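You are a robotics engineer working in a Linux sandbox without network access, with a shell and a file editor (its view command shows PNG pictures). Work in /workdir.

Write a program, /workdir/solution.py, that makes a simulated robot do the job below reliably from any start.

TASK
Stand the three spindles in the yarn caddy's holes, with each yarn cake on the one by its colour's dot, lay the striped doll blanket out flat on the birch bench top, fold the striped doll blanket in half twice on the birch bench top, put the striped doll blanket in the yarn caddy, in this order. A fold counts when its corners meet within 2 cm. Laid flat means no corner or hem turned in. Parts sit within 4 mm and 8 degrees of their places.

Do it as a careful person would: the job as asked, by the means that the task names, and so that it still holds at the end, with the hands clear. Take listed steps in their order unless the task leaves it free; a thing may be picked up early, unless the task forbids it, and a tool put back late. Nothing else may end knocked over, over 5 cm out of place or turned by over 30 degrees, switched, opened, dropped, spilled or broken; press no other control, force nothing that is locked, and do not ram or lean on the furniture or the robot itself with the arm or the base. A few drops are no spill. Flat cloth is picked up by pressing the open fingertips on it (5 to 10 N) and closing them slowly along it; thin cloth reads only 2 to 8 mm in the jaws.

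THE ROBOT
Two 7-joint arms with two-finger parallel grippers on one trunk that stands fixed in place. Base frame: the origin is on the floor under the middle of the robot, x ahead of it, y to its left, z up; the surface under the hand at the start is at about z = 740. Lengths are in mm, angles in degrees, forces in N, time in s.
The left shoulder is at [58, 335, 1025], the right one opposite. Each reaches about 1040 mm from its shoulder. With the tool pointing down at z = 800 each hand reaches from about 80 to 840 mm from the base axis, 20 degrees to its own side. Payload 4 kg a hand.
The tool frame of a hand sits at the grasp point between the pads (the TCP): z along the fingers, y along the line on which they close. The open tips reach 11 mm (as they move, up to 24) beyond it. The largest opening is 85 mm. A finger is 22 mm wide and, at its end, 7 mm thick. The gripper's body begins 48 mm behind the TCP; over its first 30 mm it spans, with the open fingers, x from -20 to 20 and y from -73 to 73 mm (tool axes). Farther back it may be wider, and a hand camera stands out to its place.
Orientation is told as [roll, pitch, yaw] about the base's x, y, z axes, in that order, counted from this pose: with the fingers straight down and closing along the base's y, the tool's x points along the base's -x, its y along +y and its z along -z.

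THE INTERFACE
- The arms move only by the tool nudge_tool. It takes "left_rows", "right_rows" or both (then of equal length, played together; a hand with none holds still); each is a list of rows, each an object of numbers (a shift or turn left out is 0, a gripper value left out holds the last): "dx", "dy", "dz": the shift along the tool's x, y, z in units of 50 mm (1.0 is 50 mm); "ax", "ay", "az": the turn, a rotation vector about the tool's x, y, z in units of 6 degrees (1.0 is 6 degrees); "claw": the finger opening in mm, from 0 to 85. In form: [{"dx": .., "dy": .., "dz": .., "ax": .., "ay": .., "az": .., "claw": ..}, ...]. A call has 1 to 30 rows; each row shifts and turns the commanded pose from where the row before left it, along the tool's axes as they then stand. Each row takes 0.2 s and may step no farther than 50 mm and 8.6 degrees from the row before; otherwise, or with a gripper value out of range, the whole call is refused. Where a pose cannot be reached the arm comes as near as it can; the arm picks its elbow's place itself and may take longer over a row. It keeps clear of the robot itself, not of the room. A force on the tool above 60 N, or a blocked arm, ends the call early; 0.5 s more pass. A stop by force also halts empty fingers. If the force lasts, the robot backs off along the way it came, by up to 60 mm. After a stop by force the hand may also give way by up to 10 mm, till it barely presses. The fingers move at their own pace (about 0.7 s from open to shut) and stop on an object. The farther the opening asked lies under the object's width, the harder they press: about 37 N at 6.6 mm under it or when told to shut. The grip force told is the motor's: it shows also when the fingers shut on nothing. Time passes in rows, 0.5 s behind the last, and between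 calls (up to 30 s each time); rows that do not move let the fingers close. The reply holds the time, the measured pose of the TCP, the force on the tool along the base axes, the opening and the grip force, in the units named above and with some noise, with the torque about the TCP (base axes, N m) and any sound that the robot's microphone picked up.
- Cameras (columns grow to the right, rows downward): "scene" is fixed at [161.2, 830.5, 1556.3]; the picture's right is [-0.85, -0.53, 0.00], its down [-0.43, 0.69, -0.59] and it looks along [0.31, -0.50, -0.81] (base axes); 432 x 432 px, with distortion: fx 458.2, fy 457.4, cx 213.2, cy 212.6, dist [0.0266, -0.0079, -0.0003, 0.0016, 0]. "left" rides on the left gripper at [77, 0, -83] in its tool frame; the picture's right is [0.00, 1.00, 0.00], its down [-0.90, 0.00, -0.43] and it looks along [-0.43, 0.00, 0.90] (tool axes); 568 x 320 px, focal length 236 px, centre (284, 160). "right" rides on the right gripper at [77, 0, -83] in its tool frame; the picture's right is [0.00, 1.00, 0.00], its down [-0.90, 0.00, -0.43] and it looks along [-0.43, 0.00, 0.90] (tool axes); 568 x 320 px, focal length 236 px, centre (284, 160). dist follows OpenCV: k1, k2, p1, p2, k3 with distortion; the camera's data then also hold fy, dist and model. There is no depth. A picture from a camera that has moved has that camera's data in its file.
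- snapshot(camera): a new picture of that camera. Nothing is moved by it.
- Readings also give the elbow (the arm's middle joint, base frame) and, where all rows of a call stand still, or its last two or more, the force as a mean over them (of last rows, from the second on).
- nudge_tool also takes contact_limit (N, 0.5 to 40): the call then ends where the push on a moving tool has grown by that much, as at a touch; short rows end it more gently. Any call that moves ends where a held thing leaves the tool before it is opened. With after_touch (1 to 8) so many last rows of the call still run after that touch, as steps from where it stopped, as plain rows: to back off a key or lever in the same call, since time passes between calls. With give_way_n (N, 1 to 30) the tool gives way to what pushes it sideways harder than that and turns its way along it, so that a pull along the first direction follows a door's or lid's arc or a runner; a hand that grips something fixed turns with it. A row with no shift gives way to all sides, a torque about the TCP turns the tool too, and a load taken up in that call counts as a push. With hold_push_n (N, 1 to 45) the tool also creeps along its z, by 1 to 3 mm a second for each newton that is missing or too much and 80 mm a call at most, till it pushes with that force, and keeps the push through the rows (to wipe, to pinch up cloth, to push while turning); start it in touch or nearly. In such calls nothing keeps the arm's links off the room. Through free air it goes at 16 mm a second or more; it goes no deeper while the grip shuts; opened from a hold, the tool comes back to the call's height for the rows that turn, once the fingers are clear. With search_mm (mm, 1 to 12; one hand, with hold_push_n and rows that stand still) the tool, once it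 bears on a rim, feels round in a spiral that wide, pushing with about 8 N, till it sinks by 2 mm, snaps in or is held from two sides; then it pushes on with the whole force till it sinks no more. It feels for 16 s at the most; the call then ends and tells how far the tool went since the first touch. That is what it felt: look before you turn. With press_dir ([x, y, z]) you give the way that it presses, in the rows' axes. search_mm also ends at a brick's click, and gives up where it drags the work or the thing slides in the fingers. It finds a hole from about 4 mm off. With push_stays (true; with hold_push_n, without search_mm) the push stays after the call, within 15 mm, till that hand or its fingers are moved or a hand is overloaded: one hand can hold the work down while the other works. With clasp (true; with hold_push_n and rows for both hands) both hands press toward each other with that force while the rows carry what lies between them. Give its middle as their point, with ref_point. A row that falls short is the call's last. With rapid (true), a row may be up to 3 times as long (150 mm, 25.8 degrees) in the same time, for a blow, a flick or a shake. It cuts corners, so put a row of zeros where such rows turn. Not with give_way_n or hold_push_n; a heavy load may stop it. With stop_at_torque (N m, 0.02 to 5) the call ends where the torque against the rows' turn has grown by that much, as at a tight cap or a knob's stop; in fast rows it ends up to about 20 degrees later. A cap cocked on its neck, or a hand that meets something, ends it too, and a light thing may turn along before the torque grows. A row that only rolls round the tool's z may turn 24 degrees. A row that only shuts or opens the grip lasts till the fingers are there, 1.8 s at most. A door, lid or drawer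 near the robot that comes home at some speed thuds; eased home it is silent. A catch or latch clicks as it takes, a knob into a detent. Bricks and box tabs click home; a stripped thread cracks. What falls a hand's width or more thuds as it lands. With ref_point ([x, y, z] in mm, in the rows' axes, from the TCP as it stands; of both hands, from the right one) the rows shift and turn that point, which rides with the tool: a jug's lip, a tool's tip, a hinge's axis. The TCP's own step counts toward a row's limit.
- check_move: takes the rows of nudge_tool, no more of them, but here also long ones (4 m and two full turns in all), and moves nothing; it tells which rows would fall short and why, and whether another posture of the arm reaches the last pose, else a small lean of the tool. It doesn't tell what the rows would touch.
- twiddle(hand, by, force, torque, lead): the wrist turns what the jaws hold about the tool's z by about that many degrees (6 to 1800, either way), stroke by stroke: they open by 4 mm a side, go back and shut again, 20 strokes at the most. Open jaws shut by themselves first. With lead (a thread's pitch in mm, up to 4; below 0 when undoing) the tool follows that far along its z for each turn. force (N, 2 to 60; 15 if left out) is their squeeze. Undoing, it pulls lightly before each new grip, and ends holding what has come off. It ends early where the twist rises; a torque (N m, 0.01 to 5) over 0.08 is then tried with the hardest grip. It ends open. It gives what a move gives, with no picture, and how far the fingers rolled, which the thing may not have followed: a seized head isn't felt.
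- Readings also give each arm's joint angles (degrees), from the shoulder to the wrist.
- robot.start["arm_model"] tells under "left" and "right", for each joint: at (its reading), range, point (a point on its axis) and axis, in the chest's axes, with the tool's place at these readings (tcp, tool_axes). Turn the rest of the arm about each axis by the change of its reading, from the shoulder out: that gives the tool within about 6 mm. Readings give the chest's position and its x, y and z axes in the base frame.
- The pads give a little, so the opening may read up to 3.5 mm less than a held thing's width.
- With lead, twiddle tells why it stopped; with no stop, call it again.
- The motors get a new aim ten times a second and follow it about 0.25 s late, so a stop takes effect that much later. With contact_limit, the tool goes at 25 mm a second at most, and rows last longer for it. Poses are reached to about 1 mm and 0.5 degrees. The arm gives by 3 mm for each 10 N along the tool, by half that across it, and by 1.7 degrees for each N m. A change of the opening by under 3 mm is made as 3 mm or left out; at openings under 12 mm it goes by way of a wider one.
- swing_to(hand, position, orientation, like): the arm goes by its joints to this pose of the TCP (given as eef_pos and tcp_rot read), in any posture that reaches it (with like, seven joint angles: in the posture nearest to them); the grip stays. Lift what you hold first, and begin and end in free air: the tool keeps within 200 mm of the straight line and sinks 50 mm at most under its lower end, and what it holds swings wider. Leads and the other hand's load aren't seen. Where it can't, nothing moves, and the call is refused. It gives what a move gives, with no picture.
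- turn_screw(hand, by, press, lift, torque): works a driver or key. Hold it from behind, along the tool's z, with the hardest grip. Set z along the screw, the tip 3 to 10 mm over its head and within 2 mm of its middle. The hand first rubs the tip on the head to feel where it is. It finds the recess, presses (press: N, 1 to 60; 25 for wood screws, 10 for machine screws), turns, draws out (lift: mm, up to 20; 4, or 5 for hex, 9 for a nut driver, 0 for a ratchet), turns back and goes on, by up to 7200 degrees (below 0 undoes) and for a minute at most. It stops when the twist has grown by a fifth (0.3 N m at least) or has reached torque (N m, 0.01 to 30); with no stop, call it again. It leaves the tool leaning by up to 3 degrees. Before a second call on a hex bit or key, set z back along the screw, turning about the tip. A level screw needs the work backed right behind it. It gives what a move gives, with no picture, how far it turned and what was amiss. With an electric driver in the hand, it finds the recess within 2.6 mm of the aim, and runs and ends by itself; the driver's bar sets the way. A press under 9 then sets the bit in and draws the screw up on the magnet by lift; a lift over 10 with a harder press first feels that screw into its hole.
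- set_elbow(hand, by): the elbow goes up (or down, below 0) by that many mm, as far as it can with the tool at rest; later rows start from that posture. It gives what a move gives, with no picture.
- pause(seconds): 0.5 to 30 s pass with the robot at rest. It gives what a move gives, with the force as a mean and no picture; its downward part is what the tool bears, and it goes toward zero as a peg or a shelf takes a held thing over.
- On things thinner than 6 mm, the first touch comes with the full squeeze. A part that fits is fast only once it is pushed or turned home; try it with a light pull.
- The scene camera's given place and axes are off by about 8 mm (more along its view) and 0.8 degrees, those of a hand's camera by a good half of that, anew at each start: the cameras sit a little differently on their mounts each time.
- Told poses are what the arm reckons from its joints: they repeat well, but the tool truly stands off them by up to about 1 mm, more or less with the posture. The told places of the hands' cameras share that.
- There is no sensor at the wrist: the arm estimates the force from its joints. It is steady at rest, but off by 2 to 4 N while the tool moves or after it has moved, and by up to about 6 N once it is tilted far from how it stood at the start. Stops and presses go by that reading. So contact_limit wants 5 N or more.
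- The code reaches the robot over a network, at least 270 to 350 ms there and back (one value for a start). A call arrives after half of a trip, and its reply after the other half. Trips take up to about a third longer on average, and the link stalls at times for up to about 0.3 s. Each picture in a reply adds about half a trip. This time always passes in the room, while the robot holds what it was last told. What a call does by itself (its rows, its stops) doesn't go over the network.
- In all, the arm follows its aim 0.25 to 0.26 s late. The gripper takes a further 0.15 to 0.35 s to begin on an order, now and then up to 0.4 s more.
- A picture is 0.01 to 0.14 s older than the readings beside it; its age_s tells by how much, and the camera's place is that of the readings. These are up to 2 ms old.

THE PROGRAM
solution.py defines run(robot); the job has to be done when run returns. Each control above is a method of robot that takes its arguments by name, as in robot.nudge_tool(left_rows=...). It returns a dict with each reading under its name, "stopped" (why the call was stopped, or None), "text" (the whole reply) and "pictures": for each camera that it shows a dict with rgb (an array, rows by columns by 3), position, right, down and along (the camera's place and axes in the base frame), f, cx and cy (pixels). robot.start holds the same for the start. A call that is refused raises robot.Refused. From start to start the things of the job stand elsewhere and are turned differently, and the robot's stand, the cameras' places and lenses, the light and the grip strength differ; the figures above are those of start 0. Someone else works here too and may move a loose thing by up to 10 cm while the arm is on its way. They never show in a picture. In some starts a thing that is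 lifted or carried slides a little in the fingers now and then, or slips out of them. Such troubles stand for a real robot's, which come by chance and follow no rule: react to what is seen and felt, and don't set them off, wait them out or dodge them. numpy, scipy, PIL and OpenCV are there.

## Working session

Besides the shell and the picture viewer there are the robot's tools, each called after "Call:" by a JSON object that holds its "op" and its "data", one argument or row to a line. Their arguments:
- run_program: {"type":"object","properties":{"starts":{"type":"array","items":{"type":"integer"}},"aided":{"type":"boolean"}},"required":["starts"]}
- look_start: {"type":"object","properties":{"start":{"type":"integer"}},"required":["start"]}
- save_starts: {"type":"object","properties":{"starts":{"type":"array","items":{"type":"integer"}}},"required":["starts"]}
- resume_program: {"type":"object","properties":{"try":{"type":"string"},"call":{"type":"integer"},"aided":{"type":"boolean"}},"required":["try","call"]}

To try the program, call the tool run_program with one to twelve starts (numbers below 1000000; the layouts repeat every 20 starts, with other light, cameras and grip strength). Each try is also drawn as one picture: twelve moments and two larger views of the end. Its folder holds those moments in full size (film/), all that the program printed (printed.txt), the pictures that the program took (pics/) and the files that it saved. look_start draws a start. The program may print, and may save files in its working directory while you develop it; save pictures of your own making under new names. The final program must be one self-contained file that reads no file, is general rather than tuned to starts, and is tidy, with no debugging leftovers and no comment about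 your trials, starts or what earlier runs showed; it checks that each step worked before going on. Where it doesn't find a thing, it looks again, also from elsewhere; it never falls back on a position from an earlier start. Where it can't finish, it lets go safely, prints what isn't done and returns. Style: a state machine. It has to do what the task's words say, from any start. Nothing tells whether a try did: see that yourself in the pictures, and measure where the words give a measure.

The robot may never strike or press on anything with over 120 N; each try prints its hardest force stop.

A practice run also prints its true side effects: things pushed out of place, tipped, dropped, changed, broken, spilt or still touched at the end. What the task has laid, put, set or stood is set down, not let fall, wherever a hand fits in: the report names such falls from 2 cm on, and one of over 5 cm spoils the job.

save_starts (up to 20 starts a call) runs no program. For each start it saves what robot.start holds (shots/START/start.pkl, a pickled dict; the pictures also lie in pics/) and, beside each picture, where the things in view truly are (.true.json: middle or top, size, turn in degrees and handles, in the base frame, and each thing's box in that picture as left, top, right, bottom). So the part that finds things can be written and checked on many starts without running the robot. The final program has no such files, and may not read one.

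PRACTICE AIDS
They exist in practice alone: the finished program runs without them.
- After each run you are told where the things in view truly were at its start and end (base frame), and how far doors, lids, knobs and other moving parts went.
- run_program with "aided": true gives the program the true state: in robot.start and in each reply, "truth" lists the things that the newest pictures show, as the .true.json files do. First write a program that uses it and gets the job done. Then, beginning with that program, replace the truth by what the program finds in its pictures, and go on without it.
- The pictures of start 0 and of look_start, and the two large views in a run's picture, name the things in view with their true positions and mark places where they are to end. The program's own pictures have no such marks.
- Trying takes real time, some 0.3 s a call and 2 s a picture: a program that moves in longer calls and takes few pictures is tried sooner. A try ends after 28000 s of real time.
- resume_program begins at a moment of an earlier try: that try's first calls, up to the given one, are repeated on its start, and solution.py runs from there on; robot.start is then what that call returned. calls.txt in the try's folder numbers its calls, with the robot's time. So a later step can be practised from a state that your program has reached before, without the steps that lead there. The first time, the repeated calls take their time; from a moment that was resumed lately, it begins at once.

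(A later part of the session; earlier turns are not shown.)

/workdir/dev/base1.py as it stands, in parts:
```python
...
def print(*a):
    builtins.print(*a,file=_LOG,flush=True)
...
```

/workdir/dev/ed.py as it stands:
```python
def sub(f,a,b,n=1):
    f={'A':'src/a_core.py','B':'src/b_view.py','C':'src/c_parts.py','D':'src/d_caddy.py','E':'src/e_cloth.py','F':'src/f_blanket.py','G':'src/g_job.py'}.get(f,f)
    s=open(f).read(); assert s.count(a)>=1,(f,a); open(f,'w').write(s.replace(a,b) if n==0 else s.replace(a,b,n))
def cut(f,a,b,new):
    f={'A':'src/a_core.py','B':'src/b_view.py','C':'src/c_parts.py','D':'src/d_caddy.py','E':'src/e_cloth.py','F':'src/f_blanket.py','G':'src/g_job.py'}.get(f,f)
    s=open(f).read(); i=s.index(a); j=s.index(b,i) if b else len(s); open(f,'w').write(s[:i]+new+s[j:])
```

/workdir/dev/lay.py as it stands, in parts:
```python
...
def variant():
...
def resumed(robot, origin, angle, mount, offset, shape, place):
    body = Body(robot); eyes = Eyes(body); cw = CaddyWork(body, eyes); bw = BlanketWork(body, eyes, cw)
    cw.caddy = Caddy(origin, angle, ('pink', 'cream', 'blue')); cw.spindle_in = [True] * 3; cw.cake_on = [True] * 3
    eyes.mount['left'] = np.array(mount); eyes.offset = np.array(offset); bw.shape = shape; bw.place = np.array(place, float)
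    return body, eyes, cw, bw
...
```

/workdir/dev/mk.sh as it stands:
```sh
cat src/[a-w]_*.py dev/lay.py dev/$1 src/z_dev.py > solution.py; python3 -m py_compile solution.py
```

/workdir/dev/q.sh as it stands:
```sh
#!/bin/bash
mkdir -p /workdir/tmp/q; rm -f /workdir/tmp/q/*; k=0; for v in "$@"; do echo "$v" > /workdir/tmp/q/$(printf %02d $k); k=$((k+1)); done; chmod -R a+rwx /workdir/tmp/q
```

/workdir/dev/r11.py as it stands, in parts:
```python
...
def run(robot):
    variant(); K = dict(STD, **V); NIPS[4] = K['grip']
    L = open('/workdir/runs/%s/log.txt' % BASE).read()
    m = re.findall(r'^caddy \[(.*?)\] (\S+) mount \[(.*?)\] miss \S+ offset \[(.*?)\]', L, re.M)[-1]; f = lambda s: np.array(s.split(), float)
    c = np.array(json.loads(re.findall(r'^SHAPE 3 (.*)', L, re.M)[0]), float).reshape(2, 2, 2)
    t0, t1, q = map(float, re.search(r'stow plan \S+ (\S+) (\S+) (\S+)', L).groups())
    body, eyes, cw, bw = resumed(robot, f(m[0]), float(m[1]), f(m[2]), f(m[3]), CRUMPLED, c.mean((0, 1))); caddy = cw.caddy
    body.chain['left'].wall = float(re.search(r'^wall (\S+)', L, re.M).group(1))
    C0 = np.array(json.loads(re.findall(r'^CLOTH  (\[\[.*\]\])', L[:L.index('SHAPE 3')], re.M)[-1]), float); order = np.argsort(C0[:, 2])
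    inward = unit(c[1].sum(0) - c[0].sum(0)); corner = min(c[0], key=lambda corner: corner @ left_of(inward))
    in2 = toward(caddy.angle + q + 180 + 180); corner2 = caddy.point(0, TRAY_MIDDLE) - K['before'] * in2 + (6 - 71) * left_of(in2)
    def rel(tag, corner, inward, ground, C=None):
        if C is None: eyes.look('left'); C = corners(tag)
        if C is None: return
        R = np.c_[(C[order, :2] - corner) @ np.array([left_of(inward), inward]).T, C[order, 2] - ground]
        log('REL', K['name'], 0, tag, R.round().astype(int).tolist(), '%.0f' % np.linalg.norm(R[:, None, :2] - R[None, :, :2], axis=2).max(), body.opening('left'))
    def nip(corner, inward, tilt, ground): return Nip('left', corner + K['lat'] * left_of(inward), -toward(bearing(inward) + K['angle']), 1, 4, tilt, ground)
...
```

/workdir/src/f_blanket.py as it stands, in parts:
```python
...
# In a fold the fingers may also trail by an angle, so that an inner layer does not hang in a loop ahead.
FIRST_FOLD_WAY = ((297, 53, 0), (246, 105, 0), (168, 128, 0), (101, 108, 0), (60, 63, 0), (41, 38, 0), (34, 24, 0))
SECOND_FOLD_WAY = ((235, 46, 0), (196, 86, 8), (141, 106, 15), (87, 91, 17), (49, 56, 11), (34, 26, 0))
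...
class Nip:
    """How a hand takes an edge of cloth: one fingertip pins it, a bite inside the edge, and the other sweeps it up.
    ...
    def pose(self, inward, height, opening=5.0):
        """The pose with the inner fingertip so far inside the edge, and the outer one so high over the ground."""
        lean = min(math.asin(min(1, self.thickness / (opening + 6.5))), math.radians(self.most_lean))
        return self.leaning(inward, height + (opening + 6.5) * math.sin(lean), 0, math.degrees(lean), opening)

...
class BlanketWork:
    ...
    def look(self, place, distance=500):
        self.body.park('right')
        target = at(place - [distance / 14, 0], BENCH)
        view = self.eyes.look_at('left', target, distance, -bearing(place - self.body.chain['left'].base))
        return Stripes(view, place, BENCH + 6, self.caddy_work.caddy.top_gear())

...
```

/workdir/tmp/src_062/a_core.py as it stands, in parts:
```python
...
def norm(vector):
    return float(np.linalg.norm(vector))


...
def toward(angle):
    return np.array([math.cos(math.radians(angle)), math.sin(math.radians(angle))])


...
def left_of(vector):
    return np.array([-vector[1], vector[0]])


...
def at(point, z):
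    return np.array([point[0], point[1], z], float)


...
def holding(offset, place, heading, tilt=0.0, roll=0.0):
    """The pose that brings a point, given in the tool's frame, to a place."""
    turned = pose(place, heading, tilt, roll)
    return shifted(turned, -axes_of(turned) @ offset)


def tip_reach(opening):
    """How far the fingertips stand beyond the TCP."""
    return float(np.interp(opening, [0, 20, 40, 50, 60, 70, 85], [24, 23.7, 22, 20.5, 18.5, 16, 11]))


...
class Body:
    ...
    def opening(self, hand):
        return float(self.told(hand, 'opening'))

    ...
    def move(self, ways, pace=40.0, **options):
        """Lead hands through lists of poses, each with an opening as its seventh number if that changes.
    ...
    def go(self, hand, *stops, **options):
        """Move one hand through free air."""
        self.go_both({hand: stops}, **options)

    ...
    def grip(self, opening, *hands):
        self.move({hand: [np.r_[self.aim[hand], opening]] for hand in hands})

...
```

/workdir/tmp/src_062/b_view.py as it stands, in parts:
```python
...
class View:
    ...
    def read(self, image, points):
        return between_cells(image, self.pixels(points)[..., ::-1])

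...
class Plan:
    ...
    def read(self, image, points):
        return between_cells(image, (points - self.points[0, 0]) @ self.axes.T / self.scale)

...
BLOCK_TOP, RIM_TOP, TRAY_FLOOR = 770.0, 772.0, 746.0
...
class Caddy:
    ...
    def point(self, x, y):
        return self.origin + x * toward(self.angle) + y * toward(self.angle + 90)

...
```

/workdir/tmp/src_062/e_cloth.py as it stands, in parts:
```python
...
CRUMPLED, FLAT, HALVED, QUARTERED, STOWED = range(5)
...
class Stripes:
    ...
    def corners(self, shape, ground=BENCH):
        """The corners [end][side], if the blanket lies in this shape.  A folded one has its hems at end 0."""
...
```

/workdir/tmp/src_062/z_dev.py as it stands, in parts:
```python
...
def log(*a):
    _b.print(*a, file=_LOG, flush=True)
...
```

```bash
cd /workdir; cat src/c_parts.py | sed -n 1,88p; grep -n -A8 "STATE pick_spindle" runs/064_start431/log.txt | sed -n 18,50p | cut -c1-150; ls runs/064_start431/pics | grep png | tail -14 | tr '\n' ' '
```

```text
# ---------------------------------------------------------------- spindles and cakes in pictures

SPINDLE_LENGTH, SPINDLE_RADIUS, TENON_LENGTH, TENON_RADIUS = 85.0, 5.5, 19.0, 4.0
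SPINDLE_TINT = np.float32([0, -3, 2])
SPINDLE_TOP = BLOCK_TOP + SPINDLE_LENGTH - TENON_LENGTH
CAKE_RADIUS, CAKE_HEIGHT = 27.0, 40.0


def dark_band(profile, widths, play):
    """The dark band near the middle of a profile (0.5 mm a sample) with the sharpest edges: offset and weaker edge."""
    places = (np.arange(len(profile)) - (len(profile) - 1) / 2) * 0.5
    profile = ndimage.grey_opening(profile, 13)
    offset, width = np.meshgrid(np.arange(-play, play + 0.05, 0.1), widths)
    rises = [np.interp(offset + side * (width / 2 + 1.2), places, profile)
             - np.interp(offset + side * (width / 2 - 1.2), places, profile) for side in (1, -1)]
    best = np.unravel_index((rises[0] + rises[1]).argmax(), offset.shape)
    return offset[best], min(rises[0][best], rises[1][best])


def fit_spindle(view, middle, angle):
    """Refine a lying spindle: its middle and the bearing of its tenon, or None where it is none."""
    shaft, tenon = 2 * SPINDLE_RADIUS + np.arange(0.25, 2.3, 0.25), 2 * TENON_RADIUS + np.arange(0, 1.3, 0.25)
    stations = np.array([-18, -6, 6, 18])
    for play in (5, 2, 1):
        plan = Plan(view, middle, middle[2], 64, 0.5, angle)
        along, across = np.moveaxis((plan.points - middle[:2]) @ plan.axes.T, -1, 0)
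        light = np.sqrt(plan.rgb[..., 1] / np.median(plan.rgb[..., 1][(abs(across) < 14) & (abs(along) < 40)]))

        def section(station):
            return light[abs(along[:, 0] - station) < 5].mean(0)

        offsets, edges = np.array([dark_band(section(station), shaft, play) for station in stations]).T
        beside_gloss = np.percentile(light[:, abs(across[0]) < 4], 20, axis=1)
        slide, end_edge = dark_band(beside_gloss, SPINDLE_LENGTH + np.arange(-1, 10, 0.5), 3 * play)
        slope, offset = np.polyfit(stations, offsets, 1)
        middle, angle = middle + at([slide, offset] @ plan.axes, 0), angle + math.degrees(slope)
    ahead, behind = (dark_band(section(end), tenon, 0.8)[1] - dark_band(section(end), shaft, 0.8)[1] for end in (32, -32))
    body, beside = (abs(along) < 38) & (abs(across) < 3), (abs(along) < 38) & (abs(abs(across) - 12) < 3)
    red, green, blue = np.median(plan.log[body], 0) - np.percentile(plan.log[beside], 70, axis=0)
    log('   spindle?', middle, round(angle, 1), round(plan.seen[body].mean(), 2), (np.r_[edges, end_edge, ahead, behind, red, green, blue] * 100).astype(int))  #DBG
    if (plan.seen[body].all() and min(end_edge, edges.min()) > 0.06 and abs(ahead - behind) > 0.04
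            and green < -0.2 and blue > green and abs(red - green) < 0.3):
        return middle, angle + (180 if behind > ahead else 0)
    return None


def lying_spindles(view, middle, reach, floor_at):
    """Spindles that lie around a point: middle and bearing of the tenon.  floor_at tells the height under a point."""
    level, hits = TRAY_FLOOR + SPINDLE_RADIUS, []
    for angle in range(0, 180, 10):
        plan = Plan(view, middle, level, reach, 1.5, angle)
        tint = cv2.blur(plan.log @ SPINDLE_TINT, (3, 15))
        ridge = (tint - np.maximum(np.roll(tint, 7, 1), np.roll(tint, -7, 1))) * plan.seen
        stretch = np.minimum(ridge, np.minimum(np.roll(ridge, 16, 0), np.roll(ridge, -16, 0)))
        beyond = np.maximum(np.maximum(np.roll(ridge, 38, 0), np.roll(ridge, -38, 0)), 0)
        score = cv2.blur(stretch - 0.5 * beyond, (1, 9))
        hits += [(float(plan.read(score, place)), place, angle) for place in plan.peaks(score, 0.2, 9, 5)]
    found, tried = [], []
    for _, place, angle in sorted(hits, key=lambda hit: -hit[0]):
        if len(tried) < 10 and all(gap_to_segment(place, *ends) > 7 for ends in tried):
            tried.append((place - 40 * toward(angle), place + 40 * toward(angle)))
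            fit = fit_spindle(view, view.on_level(view.pixels(at(place, level)), floor_at(place) + SPINDLE_RADIUS), angle)
            if fit and all(norm(fit[0] - other) > 8 for other, _ in found):
                found.append(fit)
    return found


def yarn_mask(view, colours, kind):
    """Where colours, given as logs, are those of one yarn."""
    red, green, blue = np.moveaxis(colours, -1, 0)
    if kind == 'blue':
        return blue - red > 0.3
    if kind == 'pink':
        return (red - green > 0.25) & (blue > green + 0.03)
    wood = np.percentile((view.log[..., 0] - view.log[..., 2])[view.clear > 0], 65)
    return (red - blue < wood - 0.13) & (abs(red - green) < 0.25) & (blue - red < 0.15)


def cake_core(view, colour, top, play):
    """The middle of an upright cake's top, looked for near a place; None where it is not there."""
    plan = Plan(view, top, top[2], play + 22, 0.5)
    spot = spot_middle(plan, f'{colour} core', play)
    if spot is None:
        return None
    ring = (abs(np.linalg.norm(plan.points - spot, axis=-1) - 16) < 4) & plan.seen
    share = yarn_mask(view, plan.log[ring], colour).mean()
    log('   cake?', colour, spot, round(share, 2))  #DBG
    return at(spot, top[2]) if share > 0.85 else None
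93-   #39 nudge l [329.  424.7 772.5  -0.1  -9.6  -0.3] F [-0.1 -0.3 -0.1] o 11.6 39 q [-20  34  -4 127  10  29   7] t99/142  
94-   #40 nudge l [328.9 424.6 822.2  -0.1  -9.6  -0.3] F [-0.9 -1.1 -0.5] o 11.6 39 q [-22  26  -6 125   8  38   9] t100/144  
--
139:STATE pick_spindle
140-   #54 nudge l [294.  365.1 851.3  -0.2 -10.2  -0.2] F [-1.7 -1.1  0.7] o 85.3 0 q [ -6  18   2 131   1  41   7] t135/204  
141-   #55 snap left
142-   spindle? [300.8 364.6 751.5] 179.8 1.0 [ 27  27  23  23  21  10 -25 -16 -43 -51]
143-SETBACK the spindle is not where it was seen
144-STATE let_go
145-   #56 nudge l [294.2 364.8 914.5  -0.2  -9.9  -0.2] F [-0.1 -1.8  0.1] o 85.3 0 q [ -5   9   2 126   1  55   7] t137/208  
146-STATE start
147-STATE inspect
--
172:STATE pick_spindle
173-   #59 nudge l [313.2 365.1 871.2  -0.3 -10.1   0.1] F [-1.3 -1.2  1.2] o 85.3 0 q [ -5  17   2 127   1  47   6] t144/217  
174-   #60 snap left
175-   spindle? [301.  364.5 751.5] 179.8 1.0 [ 25  20  23  23  20   7 -25 -20 -46 -46]
176-SETBACK the spindle is not where it was seen
177-STATE let_go
178-   #61 nudge l [312.6 365.1 914.4  -0.2  -9.8   0. ] F [-0.7 -1.4  0.3] o 85.3 0 q [ -5  11   2 123   1  56   6] t146/221  
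179-STATE start
180-STATE find
--
218:STATE pick_spindle
219-   #75 nudge l [273.3 365.6 871.2  -0.3 -10.2  -0.1] F [ 0.5 -0.1 -0.4] o 85.3 0 q [-14  13  -7 133   4  45   4] t182/274  
220-   #76 snap left
221-   spindle? [301.5 364.5 751.5] 179.8 1.0 [ 27  25  24  24  24   3 -27 -14 -41 -52]
222-SETBACK the spindle is not where it was seen
223-STATE let_go
224-   #77 nudge l [274.3 365.  914.3  -0.4 -10.1  -0.1] F [-1.6 -0.8 -0.4] o 85.3 0 q [-14   7  -7 128   3  55   6] t185/277  
225-STATE start
226-STATE inspect
--
093_left.png 096_left.png 098_left.png 102_left.png 104_left.png 107_left.png 110_left.png 113_left.png 116_left.png 118_left.png 120_left.png 124_left.png 126_left.png 129_left.png 
```

```bash
cd /workdir; python3 - <<'EOF'
import glob,re,numpy as np,collections
ok=[];bad=[]
for f in glob.glob('runs/0[2-6]*_start*/log.txt'):
    prev=''
    for l in open(f):
        if l.startswith('STATE'): st=l.split()[1]
        m=re.match(r'   spindle\? \[(.*?)\] (\S+) (\S+) \[(.*?)\]',l)
        if m:
            v=np.array(m.group(4).split(),float)
            if len(v)!=10: continue
            if float(m.group(3))==1 and v[:5].min()>6 and abs(v[5]-v[6])>4:
                r,g,b=v[7:]
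                (ok if g<-20 and b>g and abs(r-g)<30 else bad).append((f[5:17],st,np.array(m.group(1).split(),float).round().astype(int).tolist(),v.astype(int).tolist()))
A=np.array([o[3] for o in ok]); print(len(ok),'b-g',np.percentile(A[:,9]-A[:,8],[0,1,5,50,100]),'r-g',np.percentile(A[:,7]-A[:,8],[0,1,50,99,100]),'g',np.percentile(A[:,8],[0,50,99,100]),'edge',np.percentile(A[:,:5].min(1),[0,1,5,50]),'tenon',np.percentile(abs(A[:,5]-A[:,6]),[0,1,5,50]))
print(len(bad))
seen=set()
for b in bad:
    k=(b[0],b[1],b[2][0]//10,b[2][1]//10)
    if k not in seen: seen.add(k); print(*b)
EOF
```

```text
789 b-g [ 1.    4.88  7.   13.   24.  ] r-g [-9.   -6.    1.   20.24 29.  ] g [-71.   -45.   -28.88 -21.  ] edge [ 7.  7.  8. 17.] tenon [ 6.  9. 13. 40.]
9
064_start431 inspect [301, 365, 752] [12, 13, 13, 15, 13, -6, 4, -10, -38, -38]
064_start431 pick_spindle [301, 365, 752] [27, 27, 23, 23, 21, 10, -25, -16, -43, -51]
063_start426 pick_spindle [412, 723, 752] [9, 8, 10, 9, 11, 3, -14, -17, -20, -10]
```

```bash
cd /workdir; python3 - <<'EOF'
import glob,re,json,numpy as np
for f in sorted(glob.glob('runs/057_start*/log.txt')+glob.glob('runs/06[34]_start*/log.txt')):
    L=open(f).read().split('\n')
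    for i,l in enumerate(L):
        if l.startswith('CLOTH carried [['):
            C=np.array(json.loads(l[l.index('[['):l.index(']]')+2]),float)
            o=[re.search(r' o (\S+) (\d+)',x).groups() for x in L[i-9:i] if ' nudge l' in x or ' set_e l' in x]
            print(f[5:17],'dz %3d'%np.ptp(C[:,2]),' '.join('%s/%s'%x for x in o[-4:]))
EOF
sed -n '/STATE fold_twice/,$p' runs/064_start453/log.txt | grep -E "shape|^CLOTH|STATE|SETB|pinch|hold" | cut -c1-170 | head -24; grep -B30 "STATE fold_twice" runs/064_start453/log.txt | grep -E "shape|^CLOTH" | cut -c1-170;  sed -n '/STATE fold_twice/,$p' runs/063_start426/log.txt | grep -E "shape|^CLOTH" | cut -c1-170 | head -3
```

```text
057_start402 dz  37 14.4/25 12.3/23 10.8/19 10.8/19
057_start406 dz  41 11.6/41 10.8/38 9.7/34 9.7/33
057_start407 dz  37 14.4/30 11.5/30 10.3/26 10.0/25
057_start409 dz  45 14.7/23 12.4/21 11.5/19 11.1/18
057_start410 dz  52 14.4/18 11.2/19 10.8/18 10.8/18
057_start411 dz  41 13.2/23 10.8/20 10.3/20 10.3/19
057_start412 dz  63 11.6/37 11.2/36 10.4/33 10.4/33
057_start415 dz  42 11.7/38 9.9/32 9.9/31 9.9/31
057_start417 dz  31 12.0/38 12.0/38 9.6/37 9.6/36
057_start418 dz  40 14.1/26 12.9/22 12.0/20 12.0/20
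057_start419 dz  43 10.5/35 9.6/32 9.6/32 9.6/32
063_start420 dz  84 12.0/33 11.6/32 10.4/27 10.4/26
063_start421 dz  45 10.4/38 9.6/34 9.6/33 9.6/34
063_start422 dz  57 12.9/36 12.0/33 10.8/28 10.8/28
063_start423 dz  46 12.5/31 12.0/31 10.8/27 10.8/27
063_start424 dz  44 14.7/22 12.4/21 12.0/19 11.5/19
063_start425 dz  33 13.3/21 13.3/21 10.9/21 10.5/20
063_start426 dz  27 12.8/38 11.2/35 10.4/31 10.0/31
063_start428 dz  42 11.2/32 10.4/29 10.0/28 10.0/28
063_start432 dz  36 14.0/24 12.9/21 11.5/18 11.5/17
063_start433 dz  33 13.1/34 13.1/33 11.2/35 10.8/34
063_start434 dz  41 12.4/45 12.4/45 11.2/39 10.8/38
063_start436 dz  47 12.8/25 10.8/20 10.8/20 10.8/19
064_start427 dz  43 12.9/41 11.7/36 11.7/36 11.3/35
064_start429 dz  37 15.2/22 12.8/23 11.2/19 10.8/19
064_start430 dz 153 12.7/24 10.1/22 8.9/19 8.9/19
064_start437 dz  43 12.3/18 12.3/19 12.0/17 10.4/15
064_start438 dz 166 9.4/38 8.0/32 8.0/31 8.0/32
064_start439 dz  53 9.2/41 8.1/39 7.6/38 7.6/39
064_start440 dz  41 14.5/20 12.1/20 11.6/19 11.6/19
064_start443 dz  37 12.8/29 12.1/26 10.1/21 10.1/21
064_start445 dz  44 13.3/43 13.3/43 12.1/42 10.9/37
064_start454 dz  37 14.7/23 14.7/22 12.4/21 12.0/20
STATE fold_twice
   pinch 0 [('left', 9.9)]
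STATE survey
CLOTH  [[329, 1, 749], [340, -18, 745], [346, -2, 759], [337, 0, 743]] open 0.27 top 783.0 spread 22.3/22.0
   shape 3 across [167.6 169.6 171.3] along [151.7 133.1 160.6] cut [26.8 14.9  2.8  7.1] filled 0.26 back 1387
   shape 2 across [169.6 171.4 173.9] along [153.8 134.9 162.6] cut [26.4 16.3  2.2  6.4] filled 0.26 back 1410
STATE spread
   hold [('left', array([340.5, -17.6]), -36)] 0
   pinch 18 [('left', 0.0)]
   pinch 14 [('left', 2.7)]
STATE survey
CLOTH  [[417, -43, 743], [391, -31, 744], [437, 283, 753], [324, 34, 745]] open 0.4 top 790.0 spread 326.8/326.6
STATE spread
   hold [('left', array([420.3, 251.8]), 66), ('right', array([341. ,  73.8]), 64)] 195
   pinch 18 [('left', 2.3), ('right', 0.0)]
   pinch 14 [('right', 0.0)]
   pinch 11 [('right', 0.0)]
   pinch 8 [('right', 0.0)]
   pinch 5.5 [('right', 0.0)]
   pinch 3 [('right', 0.0)]
   pinch 0 [('right', 0.0)]
SETBACK the fingers have missed the cloth
CLOTH  [[330, -3, 752], [339, 269, 757], [349, 273, 744], [338, -4, 743]] open 0.52 top 757.0 spread 277.2/277.2
   shape 2 across [169.5 172.1 170. ] along [276.9 283.9 280.6] cut [5.  0.  3.6 3.6] filled 0.71 back 0
CLOTH  [[355, -20, 743], [367, -23, 757], [374, -34, 752], [364, -29, 749]] open 0.27 top 787.0 spread 25.3/23.6
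   shape 3 across [171.8 170.6 177.3] along [147.3 133.7 147.9] cut [24.8  3.6  5.4  5. ] filled 0.78 back 14
   shape 2 across [174.4 173.4 180. ] along [149.3 135.3 149.4] cut [24.2  4.5  3.6  7.1] filled 0.79 back 11
```

```bash
cd /workdir; sed -n '/STATE fold_twice/,$p' runs/064_start453/log.txt | head -24 | cut -c1-150; grep -B12 "STATE fold_twice" runs/064_start453/log.txt | grep -E "shape|^CLOTH|SHAPE" | cut -c1-170; grep -n snapshot runs/064_start453/calls.txt | tail -12 | cut -c1-60; ls runs/064_start453/pics | grep png | tail -9
```

```text
STATE fold_twice
   trail 1
   #181 nudge l [410.  257.4 865.5  -2.   -0.3  -6.2] F [ 1.  -1.7 -0.8] o 42.6 0 q [  0  22  -8 119  -5  39  -1] t445/856  
   #182 snap left
   moved? 24704 26417 2
   #183 nudge l [409.5 256.5 790.   -2.   -0.3  -6.2] F [-0.7  0.  -0.6] o 42.6 0 q [  1  32  -8 123  -5  25   0] t447/860  
   #184 nudge l [409.9 256.7 764.9  -2.1  -0.1  -6.3] F [-0.4 -0.8  4.7] o 42.6 1 q [  0  36  -8 124  -5  20   0] t449/865  
   #185 nudge l [409.9 242.5 767.5  -2.    0.1 -12.3] F [-1.5  2.   8.4] o 9.9 27 q [ -8  37 -16 124  -8  19   5] t452/879  
   #186 nudge l [409.9 242.5 767.5  -2.    0.2 -12.3] F [-1.4  1.4  8.6] o 9.9 27 q [ -8  37 -16 124  -8  19   5] t453/885  
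   pinch 0 [('left', 9.9)]
   #187 nudge l [405.7  30.5 791.8  -2.1  -0.1  -0.1] F [-2.  -1.  -0.3] o 7.2 25 q [ 41  39   0 103   0  38 -38] t457/905  
   #188 nudge l [405.4  30.5 791.4  -2.1  -0.3  -0.3] F [-0.7 -1.3 -0.7] o 15.2 0 q [ 40  39   0 103   0  38 -38] t459/911  
   #189 nudge l [405.5  30.5 791.4  -2.1  -0.3  -0.3] F [-0.7 -1.3 -0.6] o 60.0 0 q [ 40  39   0 103   0  38 -38] t462/920  
   #190 nudge l [405.   31.3 871.4  -2.1  -0.2  -0.3] F [-0.6 -1.  -1.8] o 60.0 0 q [ 40  31   0  99   0  50 -38] t463/925  
STATE survey
   #191 nudge l [ 278.    56.7 1131.5    3.7   24.9   -0.3] F [0.  0.1 1.2] o 85.1 0 q [ 67  -2  -5  98  24  78 -80] t466/929  
   #192 snap left
survey [420.   55.9] True []
CLOTH  [[329, 1, 749], [340, -18, 745], [346, -2, 759], [337, 0, 743]] open 0.27 top 783.0 spread 22.3/22.0
   shape 3 across [167.6 169.6 171.3] along [151.7 133.1 160.6] cut [26.8 14.9  2.8  7.1] filled 0.26 back 1387
   shape 2 across [169.6 171.4 173.9] along [153.8 134.9 162.6] cut [26.4 16.3  2.2  6.4] filled 0.26 back 1410
STATE spread
   lane 130.0 45.0
   hold [('left', array([340.5, -17.6]), -36)] 0
CLOTH  [[330, -3, 752], [339, 269, 757], [349, 273, 744], [338, -4, 743]] open 0.52 top 757.0 spread 277.2/277.2
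   shape 2 across [169.5 172.1 170. ] along [276.9 283.9 280.6] cut [5.  0.  3.6 3.6] filled 0.71 back 0
SHAPE 2 [[329, -5], [338, 272], [498, -13], [510, 271]]
114:114 249.4 s snapshot
117:117 253.3 s snapshot
123:123 268.0 s snapshot
125:125 274.0 s snapshot
138:138 314.4 s snapshot
152:152 358.6 s snapshot
165:165 402.2 s snapshot
169:169 414.2 s snapshot
180:180 441.3 s snapshot
182:182 445.3 s snapshot
192:192 466.4 s snapshot
207:207 503.9 s snapshot
154_left.png
170_left.png
186_left.png
201_left.png
205_left.png
218_left.png
220_left.png
231_left.png
247_left.png
```

```bash
cd /workdir; python3 - <<'EOF'
import cv2,numpy as np
d='runs/064_start453/pics/'
a=cv2.imread(d+'218_left.png')[40:240,160:440]; b=cv2.imread(d+'231_left.png')[40:240,160:440]
cv2.imwrite('tmp/v.png',cv2.resize(np.hstack([a,b]),None,fx=2,fy=2,interpolation=cv2.INTER_CUBIC))
EOF
grep -h -A9 "STATE fold_twice" runs/06[34]*/log.txt runs/057*/log.txt | grep -c .; for f in runs/06[34]*/log.txt; do grep -A14 "STATE fold_twice" $f | grep -A1 "pinch 0" | grep -o " o [0-9.]* [0-9]*\|', [0-9.]*" | tr '\n' ' '; done
```

```text
384
', 7.2  o 6.8 14 ', 6.7  o 5.9 27 ', 6.9  o 6.0 27 ', 9.6  o 7.7 22 ', 9.2  o 6.4 16 ', 8.2  o 6.2 14 ', 7.6  o 6.0 25 ', 7.2  o 6.4 16 ', 8.8  o 6.5 24 ', 8.1  o 6.4 20 ', 7.2  o 5.9 26 ', 6.4  o 5.6 30 ', 8.8  o 6.8 25 ', 8.2  o 6.2 35 ', 8.4  o 6.4 18 ', 7.7  o 6.5 20 ', 8.1  o 6.4 17 ', 7.3  o 5.9 31 ', 7.3  o 5.9 28 ', 8.8  o 6.8 13 ', 7.2  o 5.9 24 ', 8.2  o 6.2 36 ', 9.9  o 7.2 25 ', 7.1  o 6.4 19 
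```

View /workdir/tmp/v.png

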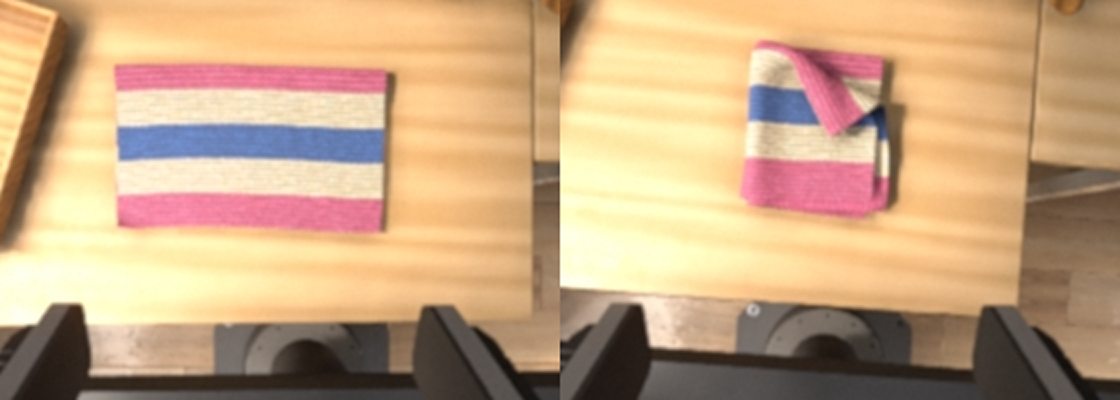

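```bash
cd /workdir; cat > /tmp/e3.py <<'EOF'
exec(open('dev/ed.py').read())
sub('C','green < -0.2 and blue > green and abs(red - green) < 0.3)','green < -0.15 and blue > green - 0.15 and abs(red - green) < 0.36)')
sub('F','(168, 128, 0), (101, 108, 0), (60, 63, 0), (41, 38, 0), (34, 24, 0))','(171, 128, 0), (106, 108, 0), (66, 63, 0), (48, 38, 0), (41, 24, 0))')
EOF
python3 /tmp/e3.py
cat > dev/r13.py <<'EOF'
import re, json
STD = dict(way=(), open=40, leave=((5, 38, 0, 28), (5, 119, 0, 28)), opens=50, watch=False, pace=25, name='', tries=(), after=None)
def run(robot):
    variant(); K = dict(STD, **V)
    L = open('/workdir/runs/%s/log.txt' % BASE).read()
    m = re.findall(r'^caddy \[(.*?)\] (\S+) mount \[(.*?)\] miss \S+ offset \[(.*?)\]', L, re.M)[-1]; f = lambda s: np.array(s.split(), float)
    t0, t1, q, e = re.search(r'stow plan \S+ (\S+) (\S+) (\S+) \[(.*?)\]', L).groups()
    body, eyes, cw, bw = resumed(robot, f(m[0]), float(m[1]), f(m[2]), f(m[3]), CRUMPLED, [400, 0]); caddy = cw.caddy
    C0 = np.array(json.loads(re.findall(r'^CLOTH  (\[\[.*\]\])', L[:L.index('SHAPE 3')], re.M)[-1]), float); order = np.argsort(C0[:, 2])
    inward = toward(caddy.angle + float(q)); edge = caddy.point(*f(e)); corner = edge - 64 * left_of(inward)
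    put = Nip('left', edge, -inward, 1, 4, float(t1), TRAY_FLOOR)
    def rel(tag):
        eyes.look('left'); C = corners(tag)
        if C is None: return
        R = np.c_[(C[order, :2] - corner) @ np.array([left_of(inward), inward]).T, C[order, 2] - TRAY_FLOOR]
        print(K['name'], tag, str(R.round().astype(int).tolist()).replace(', ', ','), '%.0f' % np.linalg.norm(R[:, None, :2] - R[None, :, :2], axis=2).max(), body.opening('left'))
    def along(way, o=12):
        return [holding(np.array([0, -o / 2, tip_reach(o)]), at(edge + a * inward - l * left_of(inward), TRAY_FLOOR + h), put.heading + (r[1] if len(r) > 1 else 0), put.tilt + (r[0] if r else 0), lean) for a, h, l, lean, *r in way]
    way = along(K['way'])
    if K['watch']:
        for k, w in enumerate(way): body.go('left', w, pace=K['pace']); rel('w%d' % k)
    else: body.go('left', *way, pace=K['pace'])
    if K['open']: body.grip(K['open'], 'left')
    if K['watch']: rel('opened')
    body.go('left', *[np.r_[stop, K['opens']] for stop in along(K['leave'])], pace=25)
    rel('after')
    if K['after']: exec(K['after'], dict(globals(), **locals()))
EOF
sh dev/mk.sh r13.py; grep -B3 -A6 "^CLOTH carried" runs/064_start443/log.txt | cut -c1-130; grep "stow plan" runs/064_start443/log.txt; tail -22 runs/064_start443/calls.txt | cut -c1-50 | head -14
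cat > dev/pat.py <<'EOF'
def pat(a, l, o=14, z=8):
    P = lambda h: np.r_[pose(at(edge + a * inward - l * left_of(inward), TRAY_FLOOR + h + tip_reach(o)), put.heading), o]
    body.go('left', P(70), P(42)); print(body.move({'left': [P(z)]}, pace=5, contact_limit=8), body.aim['left'][2] - TRAY_FLOOR - tip_reach(o)); body.go('left', P(90)); rel('pat')
EOF
bash dev/q.sh "BASE='064_start443'; V=dict(name='HIGH',watch=True,way=((114,128,0,28),(87,94,0,28),(60,59,0,28),(46,45,0,28),(33,31,0,28)),leave=((5,49,0,28),(5,119,0,28)),after=open('/workdir/dev/pat.py').read()+'pat(15,30)')"
```

```text
   #195 nudge l [480.4 482.4 961.8  18.5   0.1  28.1] F [-0.2 -0.2  0.7] o 10.1 21 q [ 11  28  18  94  21  67 -22] t445/872  
   #196 nudge l [480.1 482.3 936.9  18.5   0.1  28.1] F [-0.8 -0.1  0.4] o 10.1 21 q [ 10  30  18  96  21  63 -23] t446/877  
   #197 snap left
CLOTH carried [[515, 459, 902], [534, 491, 939], [534, 474, 929], [528, 458, 903]] open 0.11 top 950.0 spread 52.5/37.2
   #198 nudge l [509.4 404.4 785.2  18.5   0.9   4.2] F [ 3.  -0.3  5.8] o 9.5 19 q [ -5  40   3 104   4  36 -15] t449/897  
   #199 nudge l [510.5 404.  786.3  18.5   1.1   4.4] F [-0.8 -1.3  1.4] o 39.6 0 q [ -4  40   3 104   5  36 -16] t452/914  
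   #200 nudge l [517.3 368.9 882.3  18.6   0.2  28.2] F [ 0.5 -1.  -0.6] o 50.4 0 q [ 22  40  18  90  16  65 -34] t454/921  
STATE survey
   #201 nudge l [ 365.5  441.  1128.8    1.2   25.2    0.3] F [-1. -2. -1.] o 85.1 0 q [ -2 -17  20 110  -3  63  22] t457/924  
   #202 snap left
   stow plan 49 0 0 0 [ -68. -163.]
182 406.1 s nudge_tool
183 407.6 s nudge_tool
184 410.2 s nudge_tool
185 410.6 s snapshot
186 414.4 s nudge_tool
187 414.7 s snapshot
188 425.9 s nudge_tool
189 426.3 s snapshot
190 427.9 s nudge_tool
191 429.9 s nudge_tool
192 433.7 s nudge_tool
193 434.8 s nudge_tool
194 437.8 s nudge_tool
195 444.7 s nudge_tool
```

Call:
{"op": "resume_program", "data": {
  "try": "064_start443",
  "call": 196,
  "aided": true
}}

```text
start 443: the program ran to its end; ended at 465 s after 18 calls; force stops 0; side effects: none; picture: runs/065_start443/film.png
truly, at the start (base frame, mm): caddy spindle middle [554.0, 401.0, 752.0], turned 108.0 degrees; yarn cake middle [446.0, 429.0, 766.0], turned -72.0 degrees; caddy spindle middle [535.0, 458.0, 752.0], turned 108.0 degrees; yarn cake middle [421.0, 505.0, 766.0], turned -72.0 degrees; caddy spindle middle [516.0, 515.0, 752.0], turned 108.0 degrees; yarn cake middle [471.0, 353.0, 766.0], turned -72.0 degrees; striped doll blanket middle [397.0, 21.0, 765.0], its own corners [[412.0, 2.0, 743.0], [412.0, 110.0, 743.0], [352.0, 86.0, 758.0], [327.0, -106.0, 743.0]], 26% lying open; birch bench top top [585.0, 305.0, 740.0], turned -90.0 degrees; yarn caddy top [493.0, 444.0, 746.0], turned 108.0 degrees; yarn caddy middle [451.0, 430.0, 756.0], turned 108.0 degrees
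truly, at the end (base frame, mm): caddy spindle middle [339.0, 394.0, 793.0], turned 41.0 degrees; yarn cake middle [365.0, 318.0, 790.0], turned -87.0 degrees; caddy spindle middle [314.0, 470.0, 793.0], turned -179.0 degrees; yarn cake middle [340.0, 395.0, 790.0], turned -87.0 degrees; caddy spindle middle [364.0, 318.0, 793.0], turned 20.0 degrees; yarn cake middle [315.0, 471.0, 790.0], turned -42.0 degrees; striped doll blanket middle [496.0, 441.0, 762.0], its own corners [[567.0, 384.0, 749.0], [575.0, 384.0, 763.0], [580.0, 384.0, 758.0], [585.0, 388.0, 752.0]], 25% lying open; birch bench top top [585.0, 305.0, 740.0], turned -90.0 degrees; yarn caddy top [493.0, 444.0, 746.0], turned 108.0 degrees; yarn caddy middle [451.0, 430.0, 756.0], turned 108.0 degrees
VARIANT BASE='064_start443'; V=dict(name='HIGH',watch=True,way=((114,128,0,28),(87,94,0,28),(60,59,0,28),(46,45,0,28),(33,31,0,28)),leave=((5,49,0,28),(5,119,0,28)),after=open('/workdir/dev/pat.py').read()+'pat(15,30)')
HIGH w0 [[38,64,110],[26,59,112],[14,73,137],[10,88,148]] 37 10.1
HIGH w1 [[40,37,75],[28,31,79],[16,45,103],[10,62,115]] 39 10.1
HIGH w2 [[37,11,40],[25,7,41],[19,17,66],[9,38,86]] 40 10.1
HIGH w3 [[30,0,26],[17,-2,24],[13,5,53],[8,23,71]] 31 10.1
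HIGH w4 [[26,-9,9],[17,-10,8],[13,-8,41],[9,11,60]] 27 10.1
HIGH opened [[13,-12,3],[9,-13,6],[17,-11,16],[18,-11,31]] 10 40.0
HIGH after [[13,-12,3],[-4,-11,6],[3,-12,12],[8,-11,18]] 17 50.0
stopped in row 7 (left hand): the force on the tool changed by as much as was asked; the commanded pose now lies on the row's line, as far along as the tool got 15.609999999999978
HIGH pat [[13,-12,3],[-5,-13,6],[1,-16,12],[6,-14,17]] 18 14.0
```

```bash
cd /workdir; sed -i "s/    else: body.go('left', \*way, pace=K\['pace'\])/    else: body.go('left', *way, pace=K['pace']); rel('held')/" dev/r13.py; sh dev/mk.sh r13.py; grep -c "rel('held')" solution.py
P="BASE='064_start443'; V=dict("; LV="leave=((5,55,0,28),(5,119,0,28))"
bash dev/q.sh "${P}name='HIGHER',way=((114,128,0,28),(64,64,0,28),(42,43,0,28)),$LV)" \
"${P}name='TILT+15',way=((120,165,0,28,15),(114,128,0,28,15),(60,59,0,28,15),(33,31,0,28,15)),$LV)" \
"${P}name='HEAD-20',way=((114,128,0,28),(60,59,0,28,0,-12),(33,31,0,28,0,-22)),$LV)" \
"${P}name='HEAD+20',way=((114,128,0,28),(60,59,0,28,0,12),(33,31,0,28,0,22)),$LV)"
```

```text
1
```

Call:
{"op": "resume_program", "data": {
  "try": "064_start443",
  "call": 196,
  "aided": true
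}}

```text
start 443: the program ran to its end; ended at 453 s after 5 calls; force stops 0; side effects: none; picture: runs/066_start443/film.png
truly, at the start (base frame, mm): caddy spindle middle [554.0, 401.0, 752.0], turned 108.0 degrees; yarn cake middle [446.0, 429.0, 766.0], turned -72.0 degrees; caddy spindle middle [535.0, 458.0, 752.0], turned 108.0 degrees; yarn cake middle [421.0, 505.0, 766.0], turned -72.0 degrees; caddy spindle middle [516.0, 515.0, 752.0], turned 108.0 degrees; yarn cake middle [471.0, 353.0, 766.0], turned -72.0 degrees; striped doll blanket middle [397.0, 21.0, 765.0], its own corners [[412.0, 2.0, 743.0], [412.0, 110.0, 743.0], [352.0, 86.0, 758.0], [327.0, -106.0, 743.0]], 26% lying open; birch bench top top [585.0, 305.0, 740.0], turned -90.0 degrees; yarn caddy top [493.0, 444.0, 746.0], turned 108.0 degrees; yarn caddy middle [451.0, 430.0, 756.0], turned 108.0 degrees
truly, at the end (base frame, mm): caddy spindle middle [339.0, 394.0, 793.0], turned 41.0 degrees; yarn cake middle [365.0, 318.0, 790.0], turned -87.0 degrees; caddy spindle middle [314.0, 470.0, 793.0], turned -179.0 degrees; yarn cake middle [340.0, 395.0, 790.0], turned -87.0 degrees; caddy spindle middle [364.0, 318.0, 793.0], turned 20.0 degrees; yarn cake middle [315.0, 471.0, 790.0], turned -42.0 degrees; striped doll blanket middle [494.0, 447.0, 762.0], its own corners [[574.0, 394.0, 749.0], [571.0, 392.0, 764.0], [577.0, 394.0, 758.0], [584.0, 399.0, 753.0]], 26% lying open; birch bench top top [585.0, 305.0, 740.0], turned -90.0 degrees; yarn caddy top [493.0, 444.0, 746.0], turned 108.0 degrees; yarn caddy middle [451.0, 430.0, 756.0], turned 108.0 degrees
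VARIANT BASE='064_start443'; V=dict(name='HIGHER',way=((114,128,0,28),(64,64,0,28),(42,43,0,28)),leave=((5,55,0,28),(5,119,0,28)))
HIGHER held [[29,-3,24],[17,-5,23],[12,2,53],[8,20,70]] 30 10.1
HIGHER after [[4,-4,3],[-7,-3,7],[1,-5,12],[7,-5,18]] 15 50.0
```

Call:
{"op": "resume_program", "data": {
  "try": "064_start443",
  "call": 196,
  "aided": true
}}

```text
start 443: the program ran to its end; ended at 453 s after 5 calls; force stops 0; side effects: none; picture: runs/067_start443/film.png
truly, at the start (base frame, mm): caddy spindle middle [554.0, 401.0, 752.0], turned 108.0 degrees; yarn cake middle [446.0, 429.0, 766.0], turned -72.0 degrees; caddy spindle middle [535.0, 458.0, 752.0], turned 108.0 degrees; yarn cake middle [421.0, 505.0, 766.0], turned -72.0 degrees; caddy spindle middle [516.0, 515.0, 752.0], turned 108.0 degrees; yarn cake middle [471.0, 353.0, 766.0], turned -72.0 degrees; striped doll blanket middle [397.0, 21.0, 765.0], its own corners [[412.0, 2.0, 743.0], [412.0, 110.0, 743.0], [352.0, 86.0, 758.0], [327.0, -106.0, 743.0]], 26% lying open; birch bench top top [585.0, 305.0, 740.0], turned -90.0 degrees; yarn caddy top [493.0, 444.0, 746.0], turned 108.0 degrees; yarn caddy middle [451.0, 430.0, 756.0], turned 108.0 degrees
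truly, at the end (base frame, mm): caddy spindle middle [339.0, 394.0, 793.0], turned 41.0 degrees; yarn cake middle [365.0, 318.0, 790.0], turned -87.0 degrees; caddy spindle middle [314.0, 470.0, 793.0], turned -179.0 degrees; yarn cake middle [340.0, 395.0, 790.0], turned -87.0 degrees; caddy spindle middle [364.0, 318.0, 793.0], turned 20.0 degrees; yarn cake middle [315.0, 471.0, 790.0], turned -42.0 degrees; striped doll blanket middle [502.0, 445.0, 762.0], its own corners [[565.0, 376.0, 749.0], [566.0, 374.0, 764.0], [571.0, 374.0, 758.0], [577.0, 372.0, 752.0]], 25% lying open; birch bench top top [585.0, 305.0, 740.0], turned -90.0 degrees; yarn caddy top [493.0, 444.0, 746.0], turned 108.0 degrees; yarn caddy middle [451.0, 430.0, 756.0], turned 108.0 degrees
VARIANT BASE='064_start443'; V=dict(name='TILT+15',way=((120,165,0,28,15),(114,128,0,28,15),(60,59,0,28,15),(33,31,0,28,15)),leave=((5,55,0,28),(5,119,0,28)))
TILT+15 held [[34,-15,13],[29,-21,15],[23,-13,49],[20,2,68]] 25 10.1
TILT+15 after [[18,-18,3],[8,-26,6],[13,-22,12],[17,-21,18]] 13 50.0
```

```bash
cd /workdir; P="BASE='064_start443'; V=dict("
bash dev/q.sh "${P}name='HIGHER55',way=((114,128,0,28),(72,76,0,28),(50,55,0,28)),leave=((10,66,0,28),(5,119,0,28)))" \
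"${P}name='HIGHER+T12',way=((120,165,0,28,12),(114,128,0,28,12),(64,64,0,28,12),(42,43,0,28,12)),leave=((5,55,0,28,12),(5,119,0,28,12)))"
```

```text
(no output)
```

Call:
{"op": "resume_program", "data": {
  "try": "064_start443",
  "call": 196,
  "aided": true
}}

```text
start 443: the program ran to its end; ended at 453 s after 5 calls; force stops 0; side effects: none; picture: runs/068_start443/film.png
truly, at the start (base frame, mm): caddy spindle middle [554.0, 401.0, 752.0], turned 108.0 degrees; yarn cake middle [446.0, 429.0, 766.0], turned -72.0 degrees; caddy spindle middle [535.0, 458.0, 752.0], turned 108.0 degrees; yarn cake middle [421.0, 505.0, 766.0], turned -72.0 degrees; caddy spindle middle [516.0, 515.0, 752.0], turned 108.0 degrees; yarn cake middle [471.0, 353.0, 766.0], turned -72.0 degrees; striped doll blanket middle [397.0, 21.0, 765.0], its own corners [[412.0, 2.0, 743.0], [412.0, 110.0, 743.0], [352.0, 86.0, 758.0], [327.0, -106.0, 743.0]], 26% lying open; birch bench top top [585.0, 305.0, 740.0], turned -90.0 degrees; yarn caddy top [493.0, 444.0, 746.0], turned 108.0 degrees; yarn caddy middle [451.0, 430.0, 756.0], turned 108.0 degrees
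truly, at the end (base frame, mm): caddy spindle middle [339.0, 394.0, 793.0], turned 41.0 degrees; yarn cake middle [365.0, 318.0, 790.0], turned -87.0 degrees; caddy spindle middle [314.0, 470.0, 793.0], turned -179.0 degrees; yarn cake middle [340.0, 395.0, 790.0], turned -87.0 degrees; caddy spindle middle [364.0, 318.0, 793.0], turned 20.0 degrees; yarn cake middle [315.0, 471.0, 790.0], turned -42.0 degrees; striped doll blanket middle [494.0, 448.0, 762.0], its own corners [[573.0, 396.0, 749.0], [569.0, 391.0, 764.0], [574.0, 392.0, 758.0], [581.0, 395.0, 754.0]], 25% lying open; birch bench top top [585.0, 305.0, 740.0], turned -90.0 degrees; yarn caddy top [493.0, 444.0, 746.0], turned 108.0 degrees; yarn caddy middle [451.0, 430.0, 756.0], turned 108.0 degrees
VARIANT BASE='064_start443'; V=dict(name='HIGHER55',way=((114,128,0,28),(72,76,0,28),(50,55,0,28)),leave=((10,66,0,28),(5,119,0,28)))
HIGHER55 held [[35,2,36],[23,-1,37],[17,7,63],[9,28,82]] 37 10.1
HIGHER55 after [[4,-2,3],[-3,-5,8],[4,-6,12],[9,-5,18]] 13 50.0
```

Call:
{"op": "resume_program", "data": {
  "try": "064_start443",
  "call": 196,
  "aided": true
}}

```text
start 443: the program ran to its end; ended at 453 s after 5 calls; force stops 0; side effects: none; picture: runs/069_start443/film.png
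truly, at the start (base frame, mm): caddy spindle middle [554.0, 401.0, 752.0], turned 108.0 degrees; yarn cake middle [446.0, 429.0, 766.0], turned -72.0 degrees; caddy spindle middle [535.0, 458.0, 752.0], turned 108.0 degrees; yarn cake middle [421.0, 505.0, 766.0], turned -72.0 degrees; caddy spindle middle [516.0, 515.0, 752.0], turned 108.0 degrees; yarn cake middle [471.0, 353.0, 766.0], turned -72.0 degrees; striped doll blanket middle [397.0, 21.0, 765.0], its own corners [[412.0, 2.0, 743.0], [412.0, 110.0, 743.0], [352.0, 86.0, 758.0], [327.0, -106.0, 743.0]], 26% lying open; birch bench top top [585.0, 305.0, 740.0], turned -90.0 degrees; yarn caddy top [493.0, 444.0, 746.0], turned 108.0 degrees; yarn caddy middle [451.0, 430.0, 756.0], turned 108.0 degrees
truly, at the end (base frame, mm): caddy spindle middle [339.0, 394.0, 793.0], turned 41.0 degrees; yarn cake middle [365.0, 318.0, 790.0], turned -87.0 degrees; caddy spindle middle [314.0, 470.0, 793.0], turned -179.0 degrees; yarn cake middle [340.0, 395.0, 790.0], turned -87.0 degrees; caddy spindle middle [364.0, 318.0, 793.0], turned 20.0 degrees; yarn cake middle [315.0, 471.0, 790.0], turned -42.0 degrees; striped doll blanket middle [501.0, 450.0, 763.0], its own corners [[567.0, 384.0, 749.0], [564.0, 379.0, 764.0], [569.0, 380.0, 758.0], [574.0, 378.0, 753.0]], 25% lying open; birch bench top top [585.0, 305.0, 740.0], turned -90.0 degrees; yarn caddy top [493.0, 444.0, 746.0], turned 108.0 degrees; yarn caddy middle [451.0, 430.0, 756.0], turned 108.0 degrees
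VARIANT BASE='064_start443'; V=dict(name='HIGHER+T12',way=((120,165,0,28,12),(114,128,0,28,12),(64,64,0,28,12),(42,43,0,28,12)),leave=((5,55,0,28,12),(5,119,0,28,12)))
HIGHER+T12 held [[34,-7,26],[29,-13,27],[21,-3,58],[17,14,78]] 29 10.1
HIGHER+T12 after [[13,-12,3],[9,-19,7],[13,-16,12],[18,-15,18]] 10 50.0
```

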